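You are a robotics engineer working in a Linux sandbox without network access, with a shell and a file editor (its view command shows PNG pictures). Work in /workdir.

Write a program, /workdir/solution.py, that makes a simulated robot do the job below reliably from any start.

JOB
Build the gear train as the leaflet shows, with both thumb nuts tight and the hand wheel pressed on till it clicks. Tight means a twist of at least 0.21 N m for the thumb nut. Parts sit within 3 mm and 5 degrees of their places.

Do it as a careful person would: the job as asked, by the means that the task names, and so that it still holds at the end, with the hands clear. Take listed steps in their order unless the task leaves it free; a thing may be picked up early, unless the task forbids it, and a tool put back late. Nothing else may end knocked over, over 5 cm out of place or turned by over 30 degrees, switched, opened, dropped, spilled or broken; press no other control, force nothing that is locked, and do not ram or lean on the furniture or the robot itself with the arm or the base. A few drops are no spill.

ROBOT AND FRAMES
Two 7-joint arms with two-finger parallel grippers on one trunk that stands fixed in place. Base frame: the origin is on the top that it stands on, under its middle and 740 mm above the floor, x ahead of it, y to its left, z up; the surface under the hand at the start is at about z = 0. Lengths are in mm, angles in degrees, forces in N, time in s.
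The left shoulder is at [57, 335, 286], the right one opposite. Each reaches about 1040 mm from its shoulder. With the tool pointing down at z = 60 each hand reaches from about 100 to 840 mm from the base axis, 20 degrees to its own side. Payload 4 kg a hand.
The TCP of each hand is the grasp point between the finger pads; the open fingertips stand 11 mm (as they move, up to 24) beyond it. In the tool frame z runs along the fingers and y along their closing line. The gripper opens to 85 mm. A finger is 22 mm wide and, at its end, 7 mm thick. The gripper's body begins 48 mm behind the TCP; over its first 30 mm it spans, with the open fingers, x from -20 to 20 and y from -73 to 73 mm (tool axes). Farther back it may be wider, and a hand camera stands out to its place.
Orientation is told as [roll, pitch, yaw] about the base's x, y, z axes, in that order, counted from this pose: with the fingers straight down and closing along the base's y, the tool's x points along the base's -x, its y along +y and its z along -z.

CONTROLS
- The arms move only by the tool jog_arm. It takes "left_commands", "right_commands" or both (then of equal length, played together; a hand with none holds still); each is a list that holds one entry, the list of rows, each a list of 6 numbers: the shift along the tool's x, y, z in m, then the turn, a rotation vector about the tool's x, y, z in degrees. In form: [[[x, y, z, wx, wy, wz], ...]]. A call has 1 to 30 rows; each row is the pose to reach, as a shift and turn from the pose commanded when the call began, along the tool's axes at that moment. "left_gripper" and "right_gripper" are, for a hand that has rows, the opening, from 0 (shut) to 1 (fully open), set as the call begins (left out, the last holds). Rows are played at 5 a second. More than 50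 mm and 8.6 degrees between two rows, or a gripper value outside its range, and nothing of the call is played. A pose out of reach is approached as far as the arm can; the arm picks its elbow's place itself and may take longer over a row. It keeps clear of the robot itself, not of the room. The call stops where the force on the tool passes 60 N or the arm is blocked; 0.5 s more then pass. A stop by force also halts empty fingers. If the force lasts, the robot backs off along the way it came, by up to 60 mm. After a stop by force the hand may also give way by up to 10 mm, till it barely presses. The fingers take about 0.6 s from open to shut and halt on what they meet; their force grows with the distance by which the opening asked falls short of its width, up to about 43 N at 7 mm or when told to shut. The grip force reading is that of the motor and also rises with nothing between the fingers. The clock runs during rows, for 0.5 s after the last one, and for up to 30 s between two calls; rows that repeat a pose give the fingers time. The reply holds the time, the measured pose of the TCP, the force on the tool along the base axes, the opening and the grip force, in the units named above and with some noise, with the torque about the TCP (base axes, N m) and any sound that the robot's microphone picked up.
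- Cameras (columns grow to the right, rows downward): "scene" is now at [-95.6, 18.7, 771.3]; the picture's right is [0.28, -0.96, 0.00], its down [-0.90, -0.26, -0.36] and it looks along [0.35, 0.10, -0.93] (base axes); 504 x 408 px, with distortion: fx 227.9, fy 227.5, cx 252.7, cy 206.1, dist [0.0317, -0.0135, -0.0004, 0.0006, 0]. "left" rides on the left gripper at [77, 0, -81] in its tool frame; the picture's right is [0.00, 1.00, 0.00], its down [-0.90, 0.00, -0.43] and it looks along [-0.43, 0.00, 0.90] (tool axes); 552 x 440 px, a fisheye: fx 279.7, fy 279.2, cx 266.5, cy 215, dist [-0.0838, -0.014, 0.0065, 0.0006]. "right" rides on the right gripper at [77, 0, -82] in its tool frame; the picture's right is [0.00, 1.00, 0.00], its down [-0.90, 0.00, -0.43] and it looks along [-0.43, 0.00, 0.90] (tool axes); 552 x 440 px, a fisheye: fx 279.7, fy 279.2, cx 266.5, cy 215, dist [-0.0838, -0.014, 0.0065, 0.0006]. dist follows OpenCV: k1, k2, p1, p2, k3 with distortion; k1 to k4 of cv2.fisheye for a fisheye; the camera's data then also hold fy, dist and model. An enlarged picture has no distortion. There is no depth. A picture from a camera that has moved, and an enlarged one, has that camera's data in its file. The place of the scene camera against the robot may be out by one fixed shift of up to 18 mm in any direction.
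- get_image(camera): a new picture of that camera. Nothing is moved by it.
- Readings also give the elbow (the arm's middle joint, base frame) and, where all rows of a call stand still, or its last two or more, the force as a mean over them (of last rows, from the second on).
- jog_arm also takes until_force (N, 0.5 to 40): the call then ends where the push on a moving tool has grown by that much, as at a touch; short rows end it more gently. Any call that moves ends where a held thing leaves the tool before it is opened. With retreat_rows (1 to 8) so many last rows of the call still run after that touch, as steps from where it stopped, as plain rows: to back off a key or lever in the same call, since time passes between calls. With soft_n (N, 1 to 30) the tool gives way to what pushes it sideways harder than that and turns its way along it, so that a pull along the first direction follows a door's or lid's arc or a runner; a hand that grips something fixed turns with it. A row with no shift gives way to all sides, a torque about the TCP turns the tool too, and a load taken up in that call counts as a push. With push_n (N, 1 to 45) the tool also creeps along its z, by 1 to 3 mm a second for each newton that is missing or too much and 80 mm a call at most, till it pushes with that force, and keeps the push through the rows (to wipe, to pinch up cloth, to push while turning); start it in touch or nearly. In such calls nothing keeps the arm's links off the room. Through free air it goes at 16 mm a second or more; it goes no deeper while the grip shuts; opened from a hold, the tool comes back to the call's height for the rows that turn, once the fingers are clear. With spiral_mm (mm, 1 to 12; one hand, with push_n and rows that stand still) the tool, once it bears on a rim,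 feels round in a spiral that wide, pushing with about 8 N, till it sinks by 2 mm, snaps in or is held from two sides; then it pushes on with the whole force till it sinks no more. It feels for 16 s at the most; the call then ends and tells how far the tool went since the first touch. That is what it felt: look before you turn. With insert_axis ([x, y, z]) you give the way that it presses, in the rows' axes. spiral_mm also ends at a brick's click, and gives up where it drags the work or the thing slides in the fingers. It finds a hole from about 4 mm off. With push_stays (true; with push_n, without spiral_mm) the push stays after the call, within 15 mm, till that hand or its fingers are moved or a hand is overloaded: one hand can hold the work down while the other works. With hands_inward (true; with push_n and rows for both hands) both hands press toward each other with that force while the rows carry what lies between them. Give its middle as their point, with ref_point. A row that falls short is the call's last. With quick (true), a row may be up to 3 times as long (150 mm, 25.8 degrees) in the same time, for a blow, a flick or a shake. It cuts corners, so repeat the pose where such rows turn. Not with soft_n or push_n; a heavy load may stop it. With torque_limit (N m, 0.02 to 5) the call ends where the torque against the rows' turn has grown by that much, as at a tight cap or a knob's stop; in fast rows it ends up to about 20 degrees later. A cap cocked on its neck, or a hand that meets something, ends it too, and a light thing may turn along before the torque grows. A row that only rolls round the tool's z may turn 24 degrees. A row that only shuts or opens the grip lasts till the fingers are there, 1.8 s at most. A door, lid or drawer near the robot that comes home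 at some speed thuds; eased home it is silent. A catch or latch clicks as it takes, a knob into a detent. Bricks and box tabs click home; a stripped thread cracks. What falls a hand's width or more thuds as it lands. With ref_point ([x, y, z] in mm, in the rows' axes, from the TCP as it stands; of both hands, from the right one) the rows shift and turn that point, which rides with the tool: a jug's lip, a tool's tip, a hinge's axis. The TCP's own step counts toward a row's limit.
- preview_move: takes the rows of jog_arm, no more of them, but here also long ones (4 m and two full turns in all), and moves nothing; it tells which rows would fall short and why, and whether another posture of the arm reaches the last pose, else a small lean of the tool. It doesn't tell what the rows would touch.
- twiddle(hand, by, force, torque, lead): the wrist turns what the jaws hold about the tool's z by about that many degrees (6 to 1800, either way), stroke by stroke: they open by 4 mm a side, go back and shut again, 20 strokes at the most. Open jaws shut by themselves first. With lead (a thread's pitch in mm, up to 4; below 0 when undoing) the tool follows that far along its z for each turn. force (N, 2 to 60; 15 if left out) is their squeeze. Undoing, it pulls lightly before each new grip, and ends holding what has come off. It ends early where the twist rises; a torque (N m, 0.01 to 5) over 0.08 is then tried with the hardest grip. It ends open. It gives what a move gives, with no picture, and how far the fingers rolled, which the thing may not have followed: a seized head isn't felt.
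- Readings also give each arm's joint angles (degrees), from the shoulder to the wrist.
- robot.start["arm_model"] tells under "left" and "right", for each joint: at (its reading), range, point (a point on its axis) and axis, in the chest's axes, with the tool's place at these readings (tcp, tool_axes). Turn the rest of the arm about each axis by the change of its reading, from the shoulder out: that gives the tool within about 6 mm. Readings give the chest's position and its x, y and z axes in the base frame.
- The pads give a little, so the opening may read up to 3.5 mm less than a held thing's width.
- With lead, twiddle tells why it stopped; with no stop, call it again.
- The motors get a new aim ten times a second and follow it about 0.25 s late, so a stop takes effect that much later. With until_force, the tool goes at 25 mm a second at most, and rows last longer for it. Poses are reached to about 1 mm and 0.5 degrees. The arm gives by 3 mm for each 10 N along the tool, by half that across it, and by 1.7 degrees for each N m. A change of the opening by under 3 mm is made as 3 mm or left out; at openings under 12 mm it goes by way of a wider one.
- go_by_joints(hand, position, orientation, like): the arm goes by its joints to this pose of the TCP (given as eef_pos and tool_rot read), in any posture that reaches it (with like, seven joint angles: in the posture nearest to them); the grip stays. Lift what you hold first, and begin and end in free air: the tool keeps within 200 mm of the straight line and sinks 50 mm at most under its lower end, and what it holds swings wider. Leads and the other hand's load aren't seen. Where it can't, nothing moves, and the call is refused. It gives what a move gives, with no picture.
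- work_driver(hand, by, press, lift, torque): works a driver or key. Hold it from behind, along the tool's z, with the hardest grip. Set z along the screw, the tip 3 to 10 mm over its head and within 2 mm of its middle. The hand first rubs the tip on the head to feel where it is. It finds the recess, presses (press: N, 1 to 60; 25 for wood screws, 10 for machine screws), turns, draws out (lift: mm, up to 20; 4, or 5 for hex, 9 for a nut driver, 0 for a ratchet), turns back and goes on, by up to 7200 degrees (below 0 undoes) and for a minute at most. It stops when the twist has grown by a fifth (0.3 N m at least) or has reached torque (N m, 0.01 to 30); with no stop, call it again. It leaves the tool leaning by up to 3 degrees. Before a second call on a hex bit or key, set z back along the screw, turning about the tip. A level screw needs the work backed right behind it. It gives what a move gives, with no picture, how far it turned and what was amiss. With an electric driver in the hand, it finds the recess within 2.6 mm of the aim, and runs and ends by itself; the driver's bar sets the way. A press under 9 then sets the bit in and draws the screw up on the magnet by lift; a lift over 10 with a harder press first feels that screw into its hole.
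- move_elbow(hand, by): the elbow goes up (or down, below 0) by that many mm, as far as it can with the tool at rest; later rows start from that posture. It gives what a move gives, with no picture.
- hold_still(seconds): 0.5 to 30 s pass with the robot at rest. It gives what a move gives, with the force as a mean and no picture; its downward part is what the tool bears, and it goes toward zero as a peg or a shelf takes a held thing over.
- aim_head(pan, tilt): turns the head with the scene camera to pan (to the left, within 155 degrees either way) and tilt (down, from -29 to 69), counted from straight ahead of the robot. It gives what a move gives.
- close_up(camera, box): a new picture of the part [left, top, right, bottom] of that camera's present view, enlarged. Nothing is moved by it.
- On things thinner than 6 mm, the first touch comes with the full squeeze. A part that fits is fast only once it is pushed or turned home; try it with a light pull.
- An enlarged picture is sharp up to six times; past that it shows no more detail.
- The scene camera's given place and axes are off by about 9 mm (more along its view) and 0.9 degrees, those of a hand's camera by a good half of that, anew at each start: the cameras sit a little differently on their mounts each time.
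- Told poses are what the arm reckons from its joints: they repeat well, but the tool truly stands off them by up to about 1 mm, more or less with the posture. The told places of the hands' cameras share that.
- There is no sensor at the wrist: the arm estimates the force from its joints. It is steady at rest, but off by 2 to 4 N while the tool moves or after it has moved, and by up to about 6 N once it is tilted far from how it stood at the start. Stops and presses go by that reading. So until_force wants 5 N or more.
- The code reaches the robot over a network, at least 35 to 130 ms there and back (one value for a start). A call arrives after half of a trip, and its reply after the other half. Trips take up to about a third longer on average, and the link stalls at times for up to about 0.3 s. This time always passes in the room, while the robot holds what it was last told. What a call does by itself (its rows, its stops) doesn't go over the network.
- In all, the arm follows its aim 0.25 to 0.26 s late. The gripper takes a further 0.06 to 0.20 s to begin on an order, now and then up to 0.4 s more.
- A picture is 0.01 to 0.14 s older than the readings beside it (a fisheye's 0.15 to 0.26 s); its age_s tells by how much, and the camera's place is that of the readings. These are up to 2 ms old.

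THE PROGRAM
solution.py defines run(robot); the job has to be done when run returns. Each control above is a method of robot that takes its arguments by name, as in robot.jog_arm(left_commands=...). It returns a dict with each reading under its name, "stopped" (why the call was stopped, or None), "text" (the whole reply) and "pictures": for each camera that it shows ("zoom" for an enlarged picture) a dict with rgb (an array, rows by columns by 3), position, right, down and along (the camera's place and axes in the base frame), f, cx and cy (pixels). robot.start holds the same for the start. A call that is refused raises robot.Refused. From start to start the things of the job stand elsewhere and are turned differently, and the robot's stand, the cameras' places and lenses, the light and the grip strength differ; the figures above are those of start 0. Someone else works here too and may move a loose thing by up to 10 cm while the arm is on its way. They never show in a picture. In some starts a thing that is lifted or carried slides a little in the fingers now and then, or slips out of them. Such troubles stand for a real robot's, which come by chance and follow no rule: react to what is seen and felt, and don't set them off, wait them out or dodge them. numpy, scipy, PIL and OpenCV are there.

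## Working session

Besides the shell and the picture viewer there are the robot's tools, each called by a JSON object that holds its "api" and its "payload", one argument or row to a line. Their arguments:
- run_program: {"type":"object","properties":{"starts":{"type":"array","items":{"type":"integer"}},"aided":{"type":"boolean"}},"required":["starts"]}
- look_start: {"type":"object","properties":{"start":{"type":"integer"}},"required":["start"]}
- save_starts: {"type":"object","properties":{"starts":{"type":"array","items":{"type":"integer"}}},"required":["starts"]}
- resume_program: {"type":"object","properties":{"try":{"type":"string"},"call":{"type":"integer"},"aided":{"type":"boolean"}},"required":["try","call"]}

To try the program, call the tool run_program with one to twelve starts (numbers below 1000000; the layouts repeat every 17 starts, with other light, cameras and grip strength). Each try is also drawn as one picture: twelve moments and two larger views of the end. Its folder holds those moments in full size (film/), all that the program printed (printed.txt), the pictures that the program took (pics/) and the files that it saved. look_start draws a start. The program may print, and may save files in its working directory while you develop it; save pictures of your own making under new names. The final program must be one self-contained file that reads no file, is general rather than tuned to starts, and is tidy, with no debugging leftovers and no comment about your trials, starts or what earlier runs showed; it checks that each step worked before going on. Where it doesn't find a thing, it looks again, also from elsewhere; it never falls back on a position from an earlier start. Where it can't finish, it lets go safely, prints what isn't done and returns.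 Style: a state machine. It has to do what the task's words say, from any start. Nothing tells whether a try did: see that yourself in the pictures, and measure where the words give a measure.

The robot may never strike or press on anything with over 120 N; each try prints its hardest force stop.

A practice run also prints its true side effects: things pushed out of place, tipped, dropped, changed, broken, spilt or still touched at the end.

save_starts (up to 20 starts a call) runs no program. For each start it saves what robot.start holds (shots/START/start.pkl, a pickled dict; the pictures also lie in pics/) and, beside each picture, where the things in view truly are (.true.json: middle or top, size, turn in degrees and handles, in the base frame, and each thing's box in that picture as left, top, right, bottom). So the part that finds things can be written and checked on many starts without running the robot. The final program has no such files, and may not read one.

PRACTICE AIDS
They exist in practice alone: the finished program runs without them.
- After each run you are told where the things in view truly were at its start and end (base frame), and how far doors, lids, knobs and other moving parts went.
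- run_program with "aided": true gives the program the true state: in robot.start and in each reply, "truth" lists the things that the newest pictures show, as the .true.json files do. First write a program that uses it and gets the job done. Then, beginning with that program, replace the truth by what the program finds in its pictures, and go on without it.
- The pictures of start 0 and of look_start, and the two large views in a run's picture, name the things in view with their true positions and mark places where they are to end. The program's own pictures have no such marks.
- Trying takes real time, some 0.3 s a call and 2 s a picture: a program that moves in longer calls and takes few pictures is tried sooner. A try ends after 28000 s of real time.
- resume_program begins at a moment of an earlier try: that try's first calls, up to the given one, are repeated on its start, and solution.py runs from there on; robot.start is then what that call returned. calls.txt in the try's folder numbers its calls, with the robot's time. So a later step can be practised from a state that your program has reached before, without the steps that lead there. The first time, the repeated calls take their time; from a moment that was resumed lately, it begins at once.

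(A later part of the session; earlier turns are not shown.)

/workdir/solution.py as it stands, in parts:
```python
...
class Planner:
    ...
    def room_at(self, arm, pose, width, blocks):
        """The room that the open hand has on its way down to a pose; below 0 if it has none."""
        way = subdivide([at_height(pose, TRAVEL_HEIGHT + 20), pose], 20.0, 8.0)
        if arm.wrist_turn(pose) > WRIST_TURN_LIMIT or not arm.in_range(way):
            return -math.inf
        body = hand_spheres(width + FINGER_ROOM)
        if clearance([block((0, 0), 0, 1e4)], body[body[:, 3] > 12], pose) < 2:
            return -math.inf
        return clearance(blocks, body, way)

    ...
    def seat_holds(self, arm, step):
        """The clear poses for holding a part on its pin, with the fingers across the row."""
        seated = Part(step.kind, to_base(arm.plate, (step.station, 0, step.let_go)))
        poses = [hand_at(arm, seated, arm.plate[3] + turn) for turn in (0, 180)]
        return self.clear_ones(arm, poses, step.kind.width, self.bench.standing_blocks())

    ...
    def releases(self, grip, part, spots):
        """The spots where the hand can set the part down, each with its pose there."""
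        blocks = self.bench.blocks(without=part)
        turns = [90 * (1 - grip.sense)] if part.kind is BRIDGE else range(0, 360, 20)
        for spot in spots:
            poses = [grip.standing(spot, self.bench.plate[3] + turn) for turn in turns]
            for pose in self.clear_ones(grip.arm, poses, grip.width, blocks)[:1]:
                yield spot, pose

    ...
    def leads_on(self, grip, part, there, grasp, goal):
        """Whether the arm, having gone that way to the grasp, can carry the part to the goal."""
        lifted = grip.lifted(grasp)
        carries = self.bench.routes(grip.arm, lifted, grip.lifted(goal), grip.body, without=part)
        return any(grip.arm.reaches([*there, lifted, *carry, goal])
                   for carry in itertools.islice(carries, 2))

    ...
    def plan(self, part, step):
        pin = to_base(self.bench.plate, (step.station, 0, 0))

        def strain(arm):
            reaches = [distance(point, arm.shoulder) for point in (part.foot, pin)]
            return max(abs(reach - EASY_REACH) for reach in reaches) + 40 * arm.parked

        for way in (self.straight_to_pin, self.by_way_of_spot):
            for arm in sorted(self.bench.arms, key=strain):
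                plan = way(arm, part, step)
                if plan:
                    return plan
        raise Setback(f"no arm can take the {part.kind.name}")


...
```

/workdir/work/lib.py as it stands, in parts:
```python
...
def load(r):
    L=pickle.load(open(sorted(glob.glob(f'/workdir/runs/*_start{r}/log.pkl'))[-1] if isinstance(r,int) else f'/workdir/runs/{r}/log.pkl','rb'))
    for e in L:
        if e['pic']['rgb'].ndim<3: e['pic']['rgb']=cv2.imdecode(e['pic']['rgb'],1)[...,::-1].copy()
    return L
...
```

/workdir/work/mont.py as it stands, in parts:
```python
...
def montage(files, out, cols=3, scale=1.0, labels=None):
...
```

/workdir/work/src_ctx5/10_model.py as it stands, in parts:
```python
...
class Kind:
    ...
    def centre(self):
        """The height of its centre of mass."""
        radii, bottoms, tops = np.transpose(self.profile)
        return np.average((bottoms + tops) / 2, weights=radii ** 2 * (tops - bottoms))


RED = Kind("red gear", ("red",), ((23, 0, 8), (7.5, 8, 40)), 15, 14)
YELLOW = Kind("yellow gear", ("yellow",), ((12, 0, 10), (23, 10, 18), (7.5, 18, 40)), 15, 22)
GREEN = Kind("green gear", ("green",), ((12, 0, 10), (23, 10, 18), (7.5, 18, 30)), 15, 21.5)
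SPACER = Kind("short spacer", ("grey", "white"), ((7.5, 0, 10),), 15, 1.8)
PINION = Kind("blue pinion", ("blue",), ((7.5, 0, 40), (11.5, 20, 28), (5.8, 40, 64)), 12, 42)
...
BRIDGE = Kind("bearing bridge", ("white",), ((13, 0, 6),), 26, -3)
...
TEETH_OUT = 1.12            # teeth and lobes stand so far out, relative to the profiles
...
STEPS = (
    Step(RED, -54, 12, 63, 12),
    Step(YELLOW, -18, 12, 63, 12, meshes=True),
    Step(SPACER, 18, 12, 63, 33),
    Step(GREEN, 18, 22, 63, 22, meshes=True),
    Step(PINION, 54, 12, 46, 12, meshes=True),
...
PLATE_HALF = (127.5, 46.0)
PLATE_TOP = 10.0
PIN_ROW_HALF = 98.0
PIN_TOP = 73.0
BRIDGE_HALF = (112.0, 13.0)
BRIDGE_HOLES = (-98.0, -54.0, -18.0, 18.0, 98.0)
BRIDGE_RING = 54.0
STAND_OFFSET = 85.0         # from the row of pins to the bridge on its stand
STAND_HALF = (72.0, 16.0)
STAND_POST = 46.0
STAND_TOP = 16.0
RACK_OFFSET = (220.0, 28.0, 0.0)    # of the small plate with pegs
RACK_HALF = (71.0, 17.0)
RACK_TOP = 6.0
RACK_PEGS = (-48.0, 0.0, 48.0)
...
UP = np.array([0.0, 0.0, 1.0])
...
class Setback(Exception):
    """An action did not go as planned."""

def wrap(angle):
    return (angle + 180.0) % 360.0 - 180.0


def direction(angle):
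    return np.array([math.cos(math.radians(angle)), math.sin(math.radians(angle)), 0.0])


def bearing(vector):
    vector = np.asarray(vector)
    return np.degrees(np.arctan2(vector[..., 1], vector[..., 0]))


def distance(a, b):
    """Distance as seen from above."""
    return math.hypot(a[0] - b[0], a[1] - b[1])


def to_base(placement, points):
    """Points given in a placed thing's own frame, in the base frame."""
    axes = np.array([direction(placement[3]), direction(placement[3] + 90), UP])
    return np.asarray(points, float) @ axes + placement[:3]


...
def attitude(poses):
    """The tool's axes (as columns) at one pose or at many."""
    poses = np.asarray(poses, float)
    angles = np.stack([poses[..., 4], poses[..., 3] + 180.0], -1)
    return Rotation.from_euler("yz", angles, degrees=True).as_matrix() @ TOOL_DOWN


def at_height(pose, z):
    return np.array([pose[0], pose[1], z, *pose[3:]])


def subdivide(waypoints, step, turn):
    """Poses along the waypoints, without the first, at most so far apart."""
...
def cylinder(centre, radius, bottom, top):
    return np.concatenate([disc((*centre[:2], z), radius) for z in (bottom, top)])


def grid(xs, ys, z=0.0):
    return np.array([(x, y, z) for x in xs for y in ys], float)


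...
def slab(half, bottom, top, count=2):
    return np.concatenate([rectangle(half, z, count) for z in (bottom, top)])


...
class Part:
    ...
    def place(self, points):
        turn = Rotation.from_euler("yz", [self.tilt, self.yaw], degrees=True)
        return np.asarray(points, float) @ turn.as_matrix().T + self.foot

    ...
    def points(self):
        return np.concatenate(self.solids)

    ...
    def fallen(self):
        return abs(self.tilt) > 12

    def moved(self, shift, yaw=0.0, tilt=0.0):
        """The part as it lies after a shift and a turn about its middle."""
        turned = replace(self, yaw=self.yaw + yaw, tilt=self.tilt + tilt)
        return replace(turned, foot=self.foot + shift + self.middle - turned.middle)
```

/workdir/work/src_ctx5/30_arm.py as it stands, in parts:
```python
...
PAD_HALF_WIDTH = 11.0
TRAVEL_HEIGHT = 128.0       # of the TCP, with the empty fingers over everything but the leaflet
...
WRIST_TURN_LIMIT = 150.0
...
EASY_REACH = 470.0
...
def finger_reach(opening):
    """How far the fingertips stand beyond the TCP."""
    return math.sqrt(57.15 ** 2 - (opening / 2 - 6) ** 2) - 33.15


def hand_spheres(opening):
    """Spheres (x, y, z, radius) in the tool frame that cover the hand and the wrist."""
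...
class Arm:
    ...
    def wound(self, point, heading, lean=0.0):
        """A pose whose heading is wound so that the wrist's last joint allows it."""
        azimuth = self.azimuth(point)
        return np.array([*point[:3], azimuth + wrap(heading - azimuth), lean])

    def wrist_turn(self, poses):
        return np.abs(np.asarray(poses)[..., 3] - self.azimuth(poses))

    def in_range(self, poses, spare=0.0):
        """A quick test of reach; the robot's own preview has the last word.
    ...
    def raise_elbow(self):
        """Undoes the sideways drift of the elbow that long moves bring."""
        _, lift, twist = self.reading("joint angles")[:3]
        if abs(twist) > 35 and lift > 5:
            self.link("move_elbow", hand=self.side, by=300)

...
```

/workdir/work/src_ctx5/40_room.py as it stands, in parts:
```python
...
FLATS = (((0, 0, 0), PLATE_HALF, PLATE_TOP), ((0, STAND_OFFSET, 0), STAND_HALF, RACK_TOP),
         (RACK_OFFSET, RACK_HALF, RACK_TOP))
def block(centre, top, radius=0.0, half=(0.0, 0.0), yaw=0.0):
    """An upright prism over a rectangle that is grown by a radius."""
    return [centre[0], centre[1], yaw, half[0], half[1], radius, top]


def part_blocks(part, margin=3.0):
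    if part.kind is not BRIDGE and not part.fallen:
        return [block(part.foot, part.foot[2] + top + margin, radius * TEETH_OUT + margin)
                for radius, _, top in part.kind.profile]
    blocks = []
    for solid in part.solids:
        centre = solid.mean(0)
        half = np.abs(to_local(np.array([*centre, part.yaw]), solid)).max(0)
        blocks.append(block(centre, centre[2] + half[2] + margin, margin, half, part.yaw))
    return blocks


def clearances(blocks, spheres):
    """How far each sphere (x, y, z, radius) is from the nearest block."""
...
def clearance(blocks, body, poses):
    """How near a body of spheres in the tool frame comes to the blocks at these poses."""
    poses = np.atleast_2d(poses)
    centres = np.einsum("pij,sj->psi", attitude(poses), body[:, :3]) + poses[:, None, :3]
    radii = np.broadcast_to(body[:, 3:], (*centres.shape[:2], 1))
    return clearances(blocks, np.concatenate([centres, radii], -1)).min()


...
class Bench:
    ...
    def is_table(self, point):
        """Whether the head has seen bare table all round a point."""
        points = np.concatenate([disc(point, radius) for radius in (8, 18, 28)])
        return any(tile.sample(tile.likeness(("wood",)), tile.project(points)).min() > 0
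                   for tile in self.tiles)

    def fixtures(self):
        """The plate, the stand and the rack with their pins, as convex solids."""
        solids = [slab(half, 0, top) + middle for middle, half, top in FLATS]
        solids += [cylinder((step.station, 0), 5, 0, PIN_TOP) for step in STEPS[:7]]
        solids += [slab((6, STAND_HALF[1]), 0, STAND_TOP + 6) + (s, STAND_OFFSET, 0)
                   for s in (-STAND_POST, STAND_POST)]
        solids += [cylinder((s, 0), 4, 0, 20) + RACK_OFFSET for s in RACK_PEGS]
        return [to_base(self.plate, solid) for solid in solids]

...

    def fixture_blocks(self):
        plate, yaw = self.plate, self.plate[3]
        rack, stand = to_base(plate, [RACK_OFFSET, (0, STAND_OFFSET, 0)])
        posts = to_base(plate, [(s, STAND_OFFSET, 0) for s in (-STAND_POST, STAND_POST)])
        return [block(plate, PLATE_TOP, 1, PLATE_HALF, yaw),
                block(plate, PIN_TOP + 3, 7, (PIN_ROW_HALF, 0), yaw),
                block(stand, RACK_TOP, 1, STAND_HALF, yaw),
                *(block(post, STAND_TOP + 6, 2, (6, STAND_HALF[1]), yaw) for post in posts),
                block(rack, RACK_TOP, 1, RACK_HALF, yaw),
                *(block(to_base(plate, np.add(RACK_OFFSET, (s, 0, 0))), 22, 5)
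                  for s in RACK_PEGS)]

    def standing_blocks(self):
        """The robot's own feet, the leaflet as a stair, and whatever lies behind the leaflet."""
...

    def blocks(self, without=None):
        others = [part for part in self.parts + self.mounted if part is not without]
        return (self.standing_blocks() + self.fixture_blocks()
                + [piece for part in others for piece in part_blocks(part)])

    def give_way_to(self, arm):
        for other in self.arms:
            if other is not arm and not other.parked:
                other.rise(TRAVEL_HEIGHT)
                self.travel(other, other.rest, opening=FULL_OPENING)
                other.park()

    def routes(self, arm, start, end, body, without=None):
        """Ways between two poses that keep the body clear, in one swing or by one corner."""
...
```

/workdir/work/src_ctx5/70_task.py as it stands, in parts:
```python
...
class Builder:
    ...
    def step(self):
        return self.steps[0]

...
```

View /workdir/work/m.png

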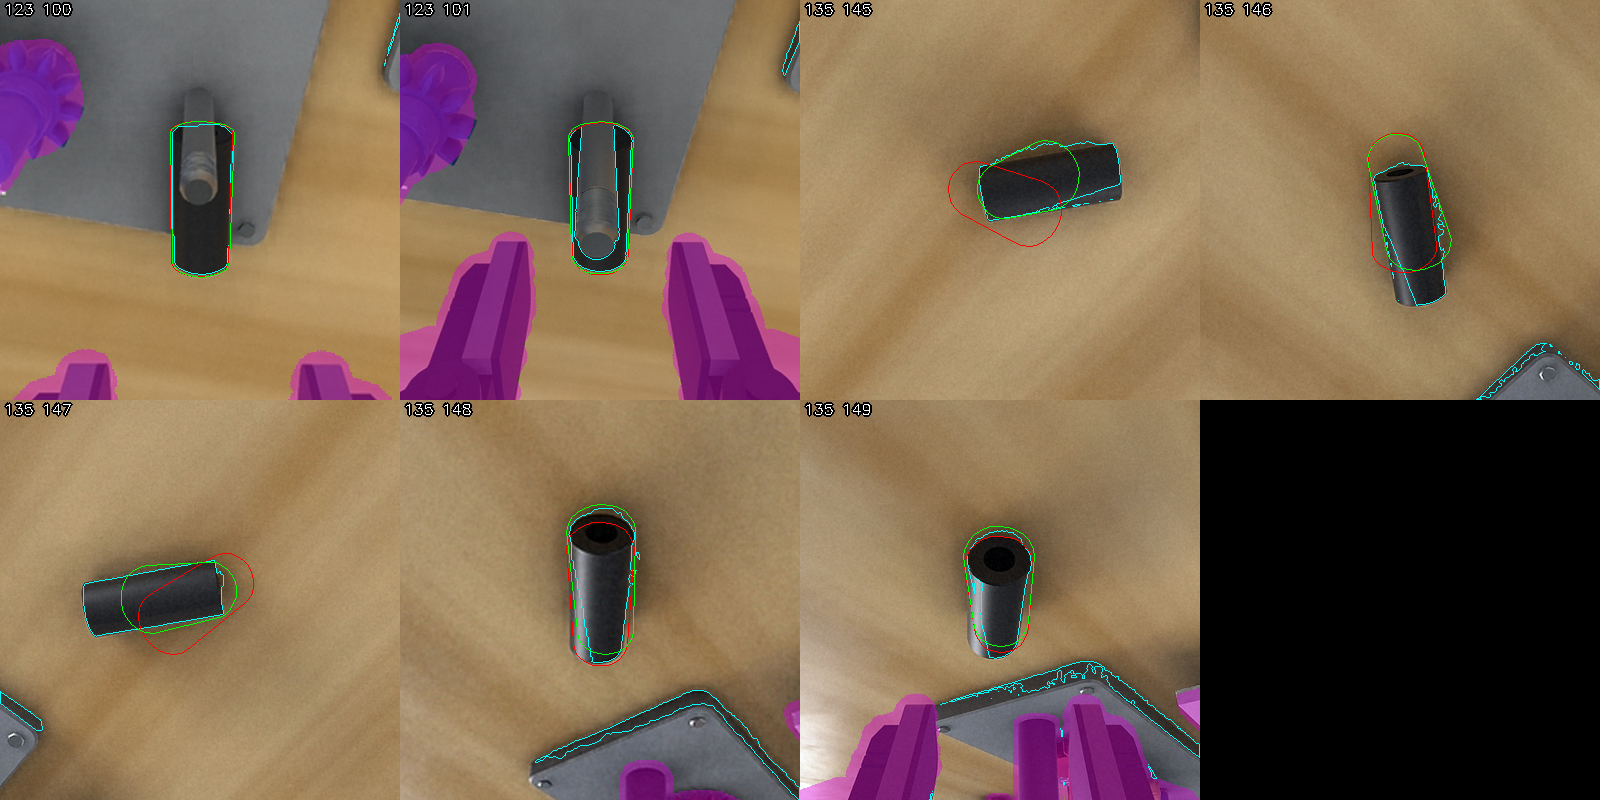

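```bash
cd /workdir
cat > src/50_plan.py <<'EOF'
# ---------------------------------------------------------------------------- planning

FINGER_ROOM = 16.0          # how much wider than a part the fingers open
TIGHT_ROOM = 7.0            # the same, where the part lies close to something
FINGER_GAP = 1.8            # between the fingertips and what a part stands on
CARRY_HEIGHT = 98.0         # of a carried part's lowest point
UPRIGHT_LEANS = (0, 10, -10, 20, -20, 30, -30, 38, -38)
LEAN_RANGE = (-40.0, 56.0)  # beyond it the camera or the wrist comes too near the table


def across(radius):
    """The opening of fingers that hold a round section, which may have teeth."""
    return 2 * TEETH_OUT * radius - 1


@dataclass(frozen=True)
class Hold:
    """Where and how the fingers take a part."""

    heading: float
    lean: float
    level: float        # along the part's axis, from its foot
    width: float
    room: float = FINGER_ROOM
    aside: float = 0.0  # off that axis, toward the heading
    rise: float = 0.0

    @classmethod
    def usual(cls, part, heading, lean=0.0, room=FINGER_ROOM):
        """An upright part is held by its hub, a toppled one where it is widest."""
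        if not part.toppled:
            return cls(heading, lean, part.kind.grip, part.kind.width, room)
        radius, bottom, top = max(part.kind.profile)
        return cls(heading, lean, (bottom + top) / 2, across(radius), room)

    @property
    def opening(self):
        return self.width + self.room

    def pose(self, arm, part):
        heading = self.heading + part.directed * wrap(4 * (part.yaw - self.heading)) / 4
        axes = attitude((0, 0, 0, heading, self.lean))
        dip = PAD_HALF_WIDTH * axes[2, 0]   # of the pads' low corner under their middle
        tips = part.place(self.aside * direction(heading - part.yaw) + self.level * UP)
        if part.toppled:
            tips += 7.0 * axes[:, 2]
        else:
            tips += abs(dip) * UP + 0.9 * dip * direction(heading)
        floor = 0.0 if part.kind is BRIDGE else part.bottom
        tips[2] = max(tips[2], floor + FINGER_GAP + abs(dip)) + self.rise
        return arm.wound(tips - finger_reach(self.width) * axes[:, 2], heading, self.lean)


class Grip:
    """How a part sits in a hand that took it at a pose, and at what lean it is put down."""

    def __init__(self, arm, part, hold, pose):
        self.arm, self.part, self.hold, self.start = arm, part, hold, pose
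        self.turn = part.directed * 90 * round(wrap(part.yaw - pose[3]) / 90)
        self.sense, endwise, _ = direction(self.turn).round()
        self.foot = (part.foot - pose[:3]) @ attitude(pose) * (1, abs(endwise), 1)
        upright = np.clip(pose[4] + self.sense * part.tilt, *LEAN_RANGE)
        swing = abs(upright - pose[4])
        self.rights = swing > 88 or abs(part.tilt) - swing < part.kind.safe_tilt
        self.lean = upright if self.rights else pose[4]

    def tilt_at(self, lean):
        return self.part.tilt - self.sense * (lean - self.start[4])

    def part_at(self, pose):
        return Part(self.part.kind, pose[:3] + attitude(pose) @ self.foot, pose[3] + self.turn,
                    self.tilt_at(pose[4]))

    def pose_for(self, foot, heading):
        position = foot - attitude((0, 0, 0, heading, self.lean)) @ self.foot
        return self.arm.wound(position, heading, self.lean)

    def lifted(self, pose, bottom=CARRY_HEIGHT):
        return at_height(pose, pose[2] + bottom - self.part_at(pose).bottom)

    def standing(self, spot, heading):
        """The lowest pose over a spot that the part and the fingers allow."""
        pose = self.pose_for(spot, heading)
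        pose[:2] += (spot - self.part_at(pose).middle)[:2]
        pose, axes = self.lifted(pose, spot[2]), attitude(pose)
        corner = finger_reach(self.hold.width) * axes[2, 2] - PAD_HALF_WIDTH * abs(axes[2, 0])
        return at_height(pose, max(pose[2], FINGER_GAP - corner))

    @property
    def body(self):
        held = self.part_at(self.start).points[::2]
        held = (held - self.start[:3]) @ attitude(self.start)
        return np.vstack([hand_spheres(self.hold.width), np.c_[held, np.full(len(held), 2.0)]])


@dataclass
class Plan:
    arm: Arm
    hold: Hold
    goal_heading: float
    spot: np.ndarray = None     # where the part is set down on its way; None: on its pin


def room_at(arm, pose, opening, blocks):
    """The room that the open hand has on its way down to a pose; below 0 if it has none."""
    way = subdivide([at_height(pose, TRAVEL_HEIGHT + 20), pose], 20.0, 8.0)
    if arm.wrist_turn(pose) > WRIST_TURN_LIMIT or not arm.in_range(way):
        return -math.inf
    body = hand_spheres(opening)
    if clearance([block((0, 0), 0, 1e4)], body[body[:, 3] > 12], pose) < 2:
        return -math.inf
    return clearance(blocks, body, way)


class Planner:
    """Chooses the arm and the hold, and a free spot where no hold leads straight to the pin."""

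    def __init__(self, bench):
        self.bench = bench
        self.tried = []     # poses that this step has used: a second attempt prefers others

    def cost(self, arm, pose, opening, blocks):
        """How strained, cramped or stale a pose is; endless where the hand has no room."""
        room = room_at(arm, pose, opening, blocks)
        repeats = sum(np.all(np.abs(pose - old) < (6, 6, 4, 25, 7)) for old in self.tried)
        return arm.wrist_turn(pose) / 15 - min(room, 14.0) + 10 * repeats if room > 0 else math.inf

    def headings(self, part):
        if part.directed:
            return [part.yaw, part.yaw + 180]
        return self.bench.plate[3] + np.arange(0, 360, 15)

    def usual_holds(self, part, leans, room=FINGER_ROOM):
        return [Hold.usual(part, heading, lean, room)
                for lean in leans for heading in self.headings(part)]

    def odd_holds(self, part):
        """Holds that get a part out of a tight place: off its middle, higher up, end to end."""
        kind = part.kind
        plain = [hold for room in (FINGER_ROOM, TIGHT_ROOM)
                 for hold in self.usual_holds(part, (0, 18, -18, 36, -36), room)]
        if not part.toppled:
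            asides = range(-90, 91, 15) if kind is BRIDGE else (-6, -3, 0, 3, 6)
            return [replace(hold, aside=aside, rise=rise) for hold in plain for aside in asides
                    for rise in (0, 5) if hold.room == TIGHT_ROOM]
        holds = [replace(hold, level=level, width=across(radius), rise=rise)
                 for hold in plain for radius, bottom, top in kind.profile
                 for level in np.linspace(bottom - 3, top + 3, 5) for rise in (0, 3)]
        if abs(abs(part.tilt) - 90) < 15:
            holds += [replace(hold, heading=hold.heading + 90, level=kind.height / 2,
                              width=kind.height, aside=aside, rise=rise)
                      for hold in plain for aside in range(-8, 9, 2) for rise in (0, 6)]
        return holds

    def grips(self, arm, part, holds):
        """Those of the holds that the hand has room for, the easiest first."""
        blocks = functools.cache(lambda room: self.bench.blocks(part, tight=room < FINGER_ROOM))

        def cost(grip):
            hold, usual = grip.hold, Hold.usual(part, 0)
            oddness = (abs(hold.level - usual.level) + abs(hold.aside)) / 5 + hold.rise / 2
            leaning = max(abs(hold.lean), abs(grip.lean)) / (4 if part.fallen else 1)
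            return (self.cost(arm, grip.start, hold.opening, blocks(hold.room)) + oddness + leaning
                    + abs(grip.tilt_at(grip.lean)) - hold.room)

        return cheapest([Grip(arm, part, hold, hold.pose(arm, part)) for hold in holds], cost)

    def seat_poses(self, arm, step):
        """The clear poses for holding a part on its pin, with the fingers across the row."""
        seated = Part(step.kind, to_base(arm.plate, (step.station, 0, step.let_go)), arm.plate[3])
        poses = [Hold.usual(seated, seated.yaw + turn).pose(arm, seated) for turn in (0, 180)]
        opening, blocks = step.kind.width + FINGER_ROOM, self.bench.standing_blocks()
        return cheapest(poses, lambda pose: self.cost(arm, pose, opening, blocks))

    def free_spots(self, part, step):
        """Places for a part from which some arm can take it straight to its pin."""
        bench = self.bench
        blocks = bench.blocks(without=part)
        placers = [arm for arm in bench.arms if self.seat_poses(arm, step)]
        posts = [(0, 0)] + [arm.shoulder for arm in bench.arms]

        def cost(spot):
            there = Part(part.kind, spot, bench.plate[3])
            room = clearances(blocks, np.c_[there.points, 0 * there.points[:, 0]]).min()
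            handy = any(arm.in_range(Hold.usual(there, 0).pose(arm, there), spare=35)
                        for arm in placers)
            aside = min(distance(spot, post) for post in posts)
            if room < 22 or not handy or aside < 165 or not bench.is_table(spot):
                return math.inf
            repeats = sum(distance(spot, old) < 50 for old in self.tried)
            return (distance(spot, part.foot) / 10 + distance(spot, bench.plate) / 20
                    + 10 * repeats - min(room, 50))

        stand = [to_base(bench.plate, (0, STAND_OFFSET, STAND_TOP))] if part.kind is BRIDGE else []
        spots = to_base(bench.plate, grid(range(-330, 331, 30), range(-240, 121, 30)))
        return stand + cheapest(spots, cost)

    def righting_holds(self, arm, part):
        """The usual holds after which the hand can stand a part on its foot."""
        holds = self.usual_holds(part, np.linspace(*LEAN_RANGE, 25) if part.fallen
                                 else UPRIGHT_LEANS)
        return [hold for hold in holds if Grip(arm, part, hold, hold.pose(arm, part)).rights]

    def can_right(self, part, blocks):
        return any(room_at(arm, hold.pose(arm, part), hold.opening, blocks) > 8
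                   for arm in self.bench.arms for hold in self.righting_holds(arm, part))

    def releases(self, grip, spots):
        """The spots where the hand can set the part down, each with its pose there.

        A part that stays toppled is laid so that it can be stood up next.
        """
        blocks, opening = self.bench.blocks(without=grip.part), grip.hold.width + FINGER_ROOM
        turns = [-grip.turn] if grip.part.kind is BRIDGE else range(0, 360, 20)
        for spot in spots:
            poses = [grip.standing(spot, self.bench.plate[3] + turn) for turn in turns]
            for pose in cheapest(poses, lambda pose: self.cost(grip.arm, pose, opening, blocks)):
                if grip.rights or self.can_right(grip.part_at(pose), blocks):
                    yield spot, pose
                    break

    def way_to_grasp(self, grip):
        arm, grasp = grip.arm, grip.start
        self.bench.give_way_to(arm)
        arm.raise_elbow()
        hover = at_height(grasp, max(TRAVEL_HEIGHT, grip.lifted(grasp)[2]))
        ways = self.bench.routes(arm, arm.pose, hover, hand_spheres(grip.hold.opening))
        return next((way for way in itertools.islice(ways, 2) if arm.reaches([*way, grasp])), None)

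    def leads_on(self, grip, there, goal):
        """Whether the arm, having gone that way to the grasp, can carry the part to the goal."""
        lifted = grip.lifted(grip.start)
        carries = self.bench.routes(grip.arm, lifted, grip.lifted(goal), grip.body, grip.part)
        return any(grip.arm.reaches([*there, lifted, *carry, goal])
                   for carry in itertools.islice(carries, 2))

    def straight_to_pin(self, arm, part, step, holds):
        goals = [] if part.fallen else self.seat_poses(arm, step)
        for grip in self.grips(arm, part, holds)[:6] if goals else []:
            there = self.way_to_grasp(grip)
            for goal in goals if there else []:
                reversed_bridge = abs(wrap(grip.part_at(goal).yaw - arm.plate[3])) > 90
                if part.kind is BRIDGE and reversed_bridge:
                    continue
                if self.leads_on(grip, there, goal):
                    return Plan(arm, grip.hold, goal[3])
        return None

    def by_way_of_spot(self, arm, part, step, holds):
        attitudes = {}
        for grip in self.grips(arm, part, holds):
            attitudes.setdefault((grip.hold.heading, grip.hold.lean), grip)
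        spots = self.free_spots(part, step)[:40] if attitudes else []
        for grip in itertools.islice(attitudes.values(), 30):
            there = self.way_to_grasp(grip)
            for spot, goal in itertools.islice(self.releases(grip, spots if there else []), 0, 9, 3):
                if self.leads_on(grip, there, goal):
                    return Plan(arm, grip.hold, goal[3], spot)
        return None

    def plans(self, arm, part, step):
        """One arm's plans from the plainest to the most roundabout; None for those that fail."""
        for room in (FINGER_ROOM, TIGHT_ROOM):
            yield self.straight_to_pin(arm, part, step, self.usual_holds(part, (0,), room))
        yield self.by_way_of_spot(arm, part, step, self.righting_holds(arm, part))
        yield self.by_way_of_spot(arm, part, step, self.odd_holds(part))

    def plan(self, part, step):
        pin = to_base(self.bench.plate, (step.station, 0, 0))

        def strain(arm):
            reaches = [distance(point, arm.shoulder) for point in (part.foot, pin)]
            return max(abs(reach - EASY_REACH) for reach in reaches) + 40 * arm.parked

        ladders = [self.plans(arm, part, step) for arm in sorted(self.bench.arms, key=strain)]
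        for plan in filter(None, map(next, itertools.cycle(ladders))):
            return plan
        raise Setback(f"no arm can take the {part.kind.name}")


EOF
python3 - <<'EOF'
import re
def sub(f,a,b,n=1):
    s=open(f).read(); assert s.count(a)>=1,(f,a); assert n!=1 or s.count(a)==1,(f,a,s.count(a)); open(f,'w').write(s.replace(a,b))
open('/workdir/work/ed.py','w').write('''def sub(f,a,b,n=1):
    f='/workdir/'+f
    s=open(f).read(); assert s.count(a)>=1,(f,a); assert n!=1 or s.count(a)==1,(f,a,s.count(a)); open(f,'w').write(s.replace(a,b))
''')
f='src/10_model.py'
sub(f,'''        return np.average((bottoms + tops) / 2, weights=radii ** 2 * (tops - bottoms))
''','''        return np.average((bottoms + tops) / 2, weights=radii ** 2 * (tops - bottoms))

    @property
    def safe_tilt(self):
        """From this tilt it surely settles back on its foot."""
        return 0.6 * bearing((self.centre, self.profile[0][0]))
''')
sub(f,'''        return abs(self.tilt) > 12
''','''        return abs(self.tilt) > 12

    @property
    def toppled(self):
        return self.fallen and self.kind is not BRIDGE

    @property
    def directed(self):
        """Whether its yaw matters."""
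        return self.fallen or self.kind is BRIDGE
''')
sub(f,'''def wrap(angle):''','''def cheapest(options, cost):
    """The options whose cost is not endless, the cheapest first."""
    costs = [cost(option) for option in options]
    return [options[i] for i in np.argsort(costs, kind="stable") if costs[i] < math.inf]


def wrap(angle):''')
f='src/40_room.py'
sub(f,'''def part_blocks(part, margin=3.0):
    if part.kind is not BRIDGE and not part.fallen:''','''def part_blocks(part, margin):
    if not part.directed:''')
sub(f,'''    def fixtures(self):
        """The plate, the stand and the rack with their pins, as convex solids."""
        solids = [slab(half, 0, top) + middle for middle, half, top in FLATS]
        solids += [cylinder((step.station, 0), 5, 0, PIN_TOP) for step in STEPS[:7]]
''','''    def pins(self):
        return [to_base(self.plate, cylinder((station, 0), PIN_RADIUS, PLATE_TOP, top))
                for station, top in PINS]

    def fixtures(self):
        """The plate, the stand and the rack with its pegs, as convex solids."""
        solids = [slab(half, 0, top) + middle for middle, half, top in FLATS]
''')
sub(f,'''    def fixture_blocks(self):
        plate, yaw = self.plate, self.plate[3]
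        rack, stand = to_base(plate, [RACK_OFFSET, (0, STAND_OFFSET, 0)])
        posts = to_base(plate, [(s, STAND_OFFSET, 0) for s in (-STAND_POST, STAND_POST)])
        return [block(plate, PLATE_TOP, 1, PLATE_HALF, yaw),
                block(plate, PIN_TOP + 3, 7, (PIN_ROW_HALF, 0), yaw),
                block(stand, RACK_TOP, 1, STAND_HALF, yaw),
                *(block(post, STAND_TOP + 6, 2, (6, STAND_HALF[1]), yaw) for post in posts),
                block(rack, RACK_TOP, 1, RACK_HALF, yaw),
                *(block(to_base(plate, np.add(RACK_OFFSET, (s, 0, 0))), 22, 5)
                  for s in RACK_PEGS)]
''','''    def fixture_blocks(self, margin):
        pieces = [(middle, top, 0, half) for middle, half, top in FLATS]
        pieces += [((station, 0, 0), top, PIN_RADIUS, (0, 0)) for station, top in PINS]
        pieces += [((s, STAND_OFFSET, 0), STAND_TOP + 6, 1, (6, STAND_HALF[1]))
                   for s in (-STAND_POST, STAND_POST)]
        pieces += [(np.add(RACK_OFFSET, (s, 0, 0)), 22, PIN_RADIUS, (0, 0)) for s in RACK_PEGS]
        return [block(to_base(self.plate, middle), top, radius + margin, half, self.plate[3])
                for middle, top, radius, half in pieces]
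''')
sub(f,'''    def blocks(self, without=None):
        others = [part for part in self.parts + self.mounted if part is not without]
        return (self.standing_blocks() + self.fixture_blocks()
                + [piece for part in others for piece in part_blocks(part)])
''','''    def blocks(self, without=None, tight=False):
        """All that is in the way; tight blocks leave only the margin of the hand's spheres."""
        others = [part for part in self.parts + self.mounted if part is not without]
        return (self.standing_blocks() + self.fixture_blocks(-0.5 if tight else 1.5)
                + [piece for part in others for piece in part_blocks(part, -0.5 if tight else 3)])
''')
f='src/10_model.py'
sub(f,'''PIN_ROW_HALF = 98.0
PIN_TOP = 73.0
''','''PINS = ((-98, 73), (-54, 63), (-18, 63), (18, 63), (54, 46), (98, 73))     # station and top
PIN_RADIUS = 4.0
''')
sub(f,'''BRIDGE_HOLES = (-98.0, -54.0, -18.0, 18.0, 98.0)
''','')
EOF
grep -n "PIN_TOP\|PIN_ROW_HALF\|BRIDGE_HOLES" src/*; cd work; python3 - <<'EOF'
from lib import *
L=load(133)
ims=[];labs=[]
for i,e in enumerate(L[:16]):
    if e['state']=='calibrate' and e['cam']!='scene': ims.append(e['pic']['rgb'][...,::-1].copy()); labs.append(str(i))
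L=load(124)
for i,e in enumerate(L):
    if e['state']=='examine' and e['kind']=='bearing bridge' and len(ims)<12: ims.append(e['pic']['rgb'][...,::-1].copy()); labs.append(str(i))
montage(ims[1:4]+ims[-3:],'m.png',3,1,labs)
EOF
```

```text
(no output)
```

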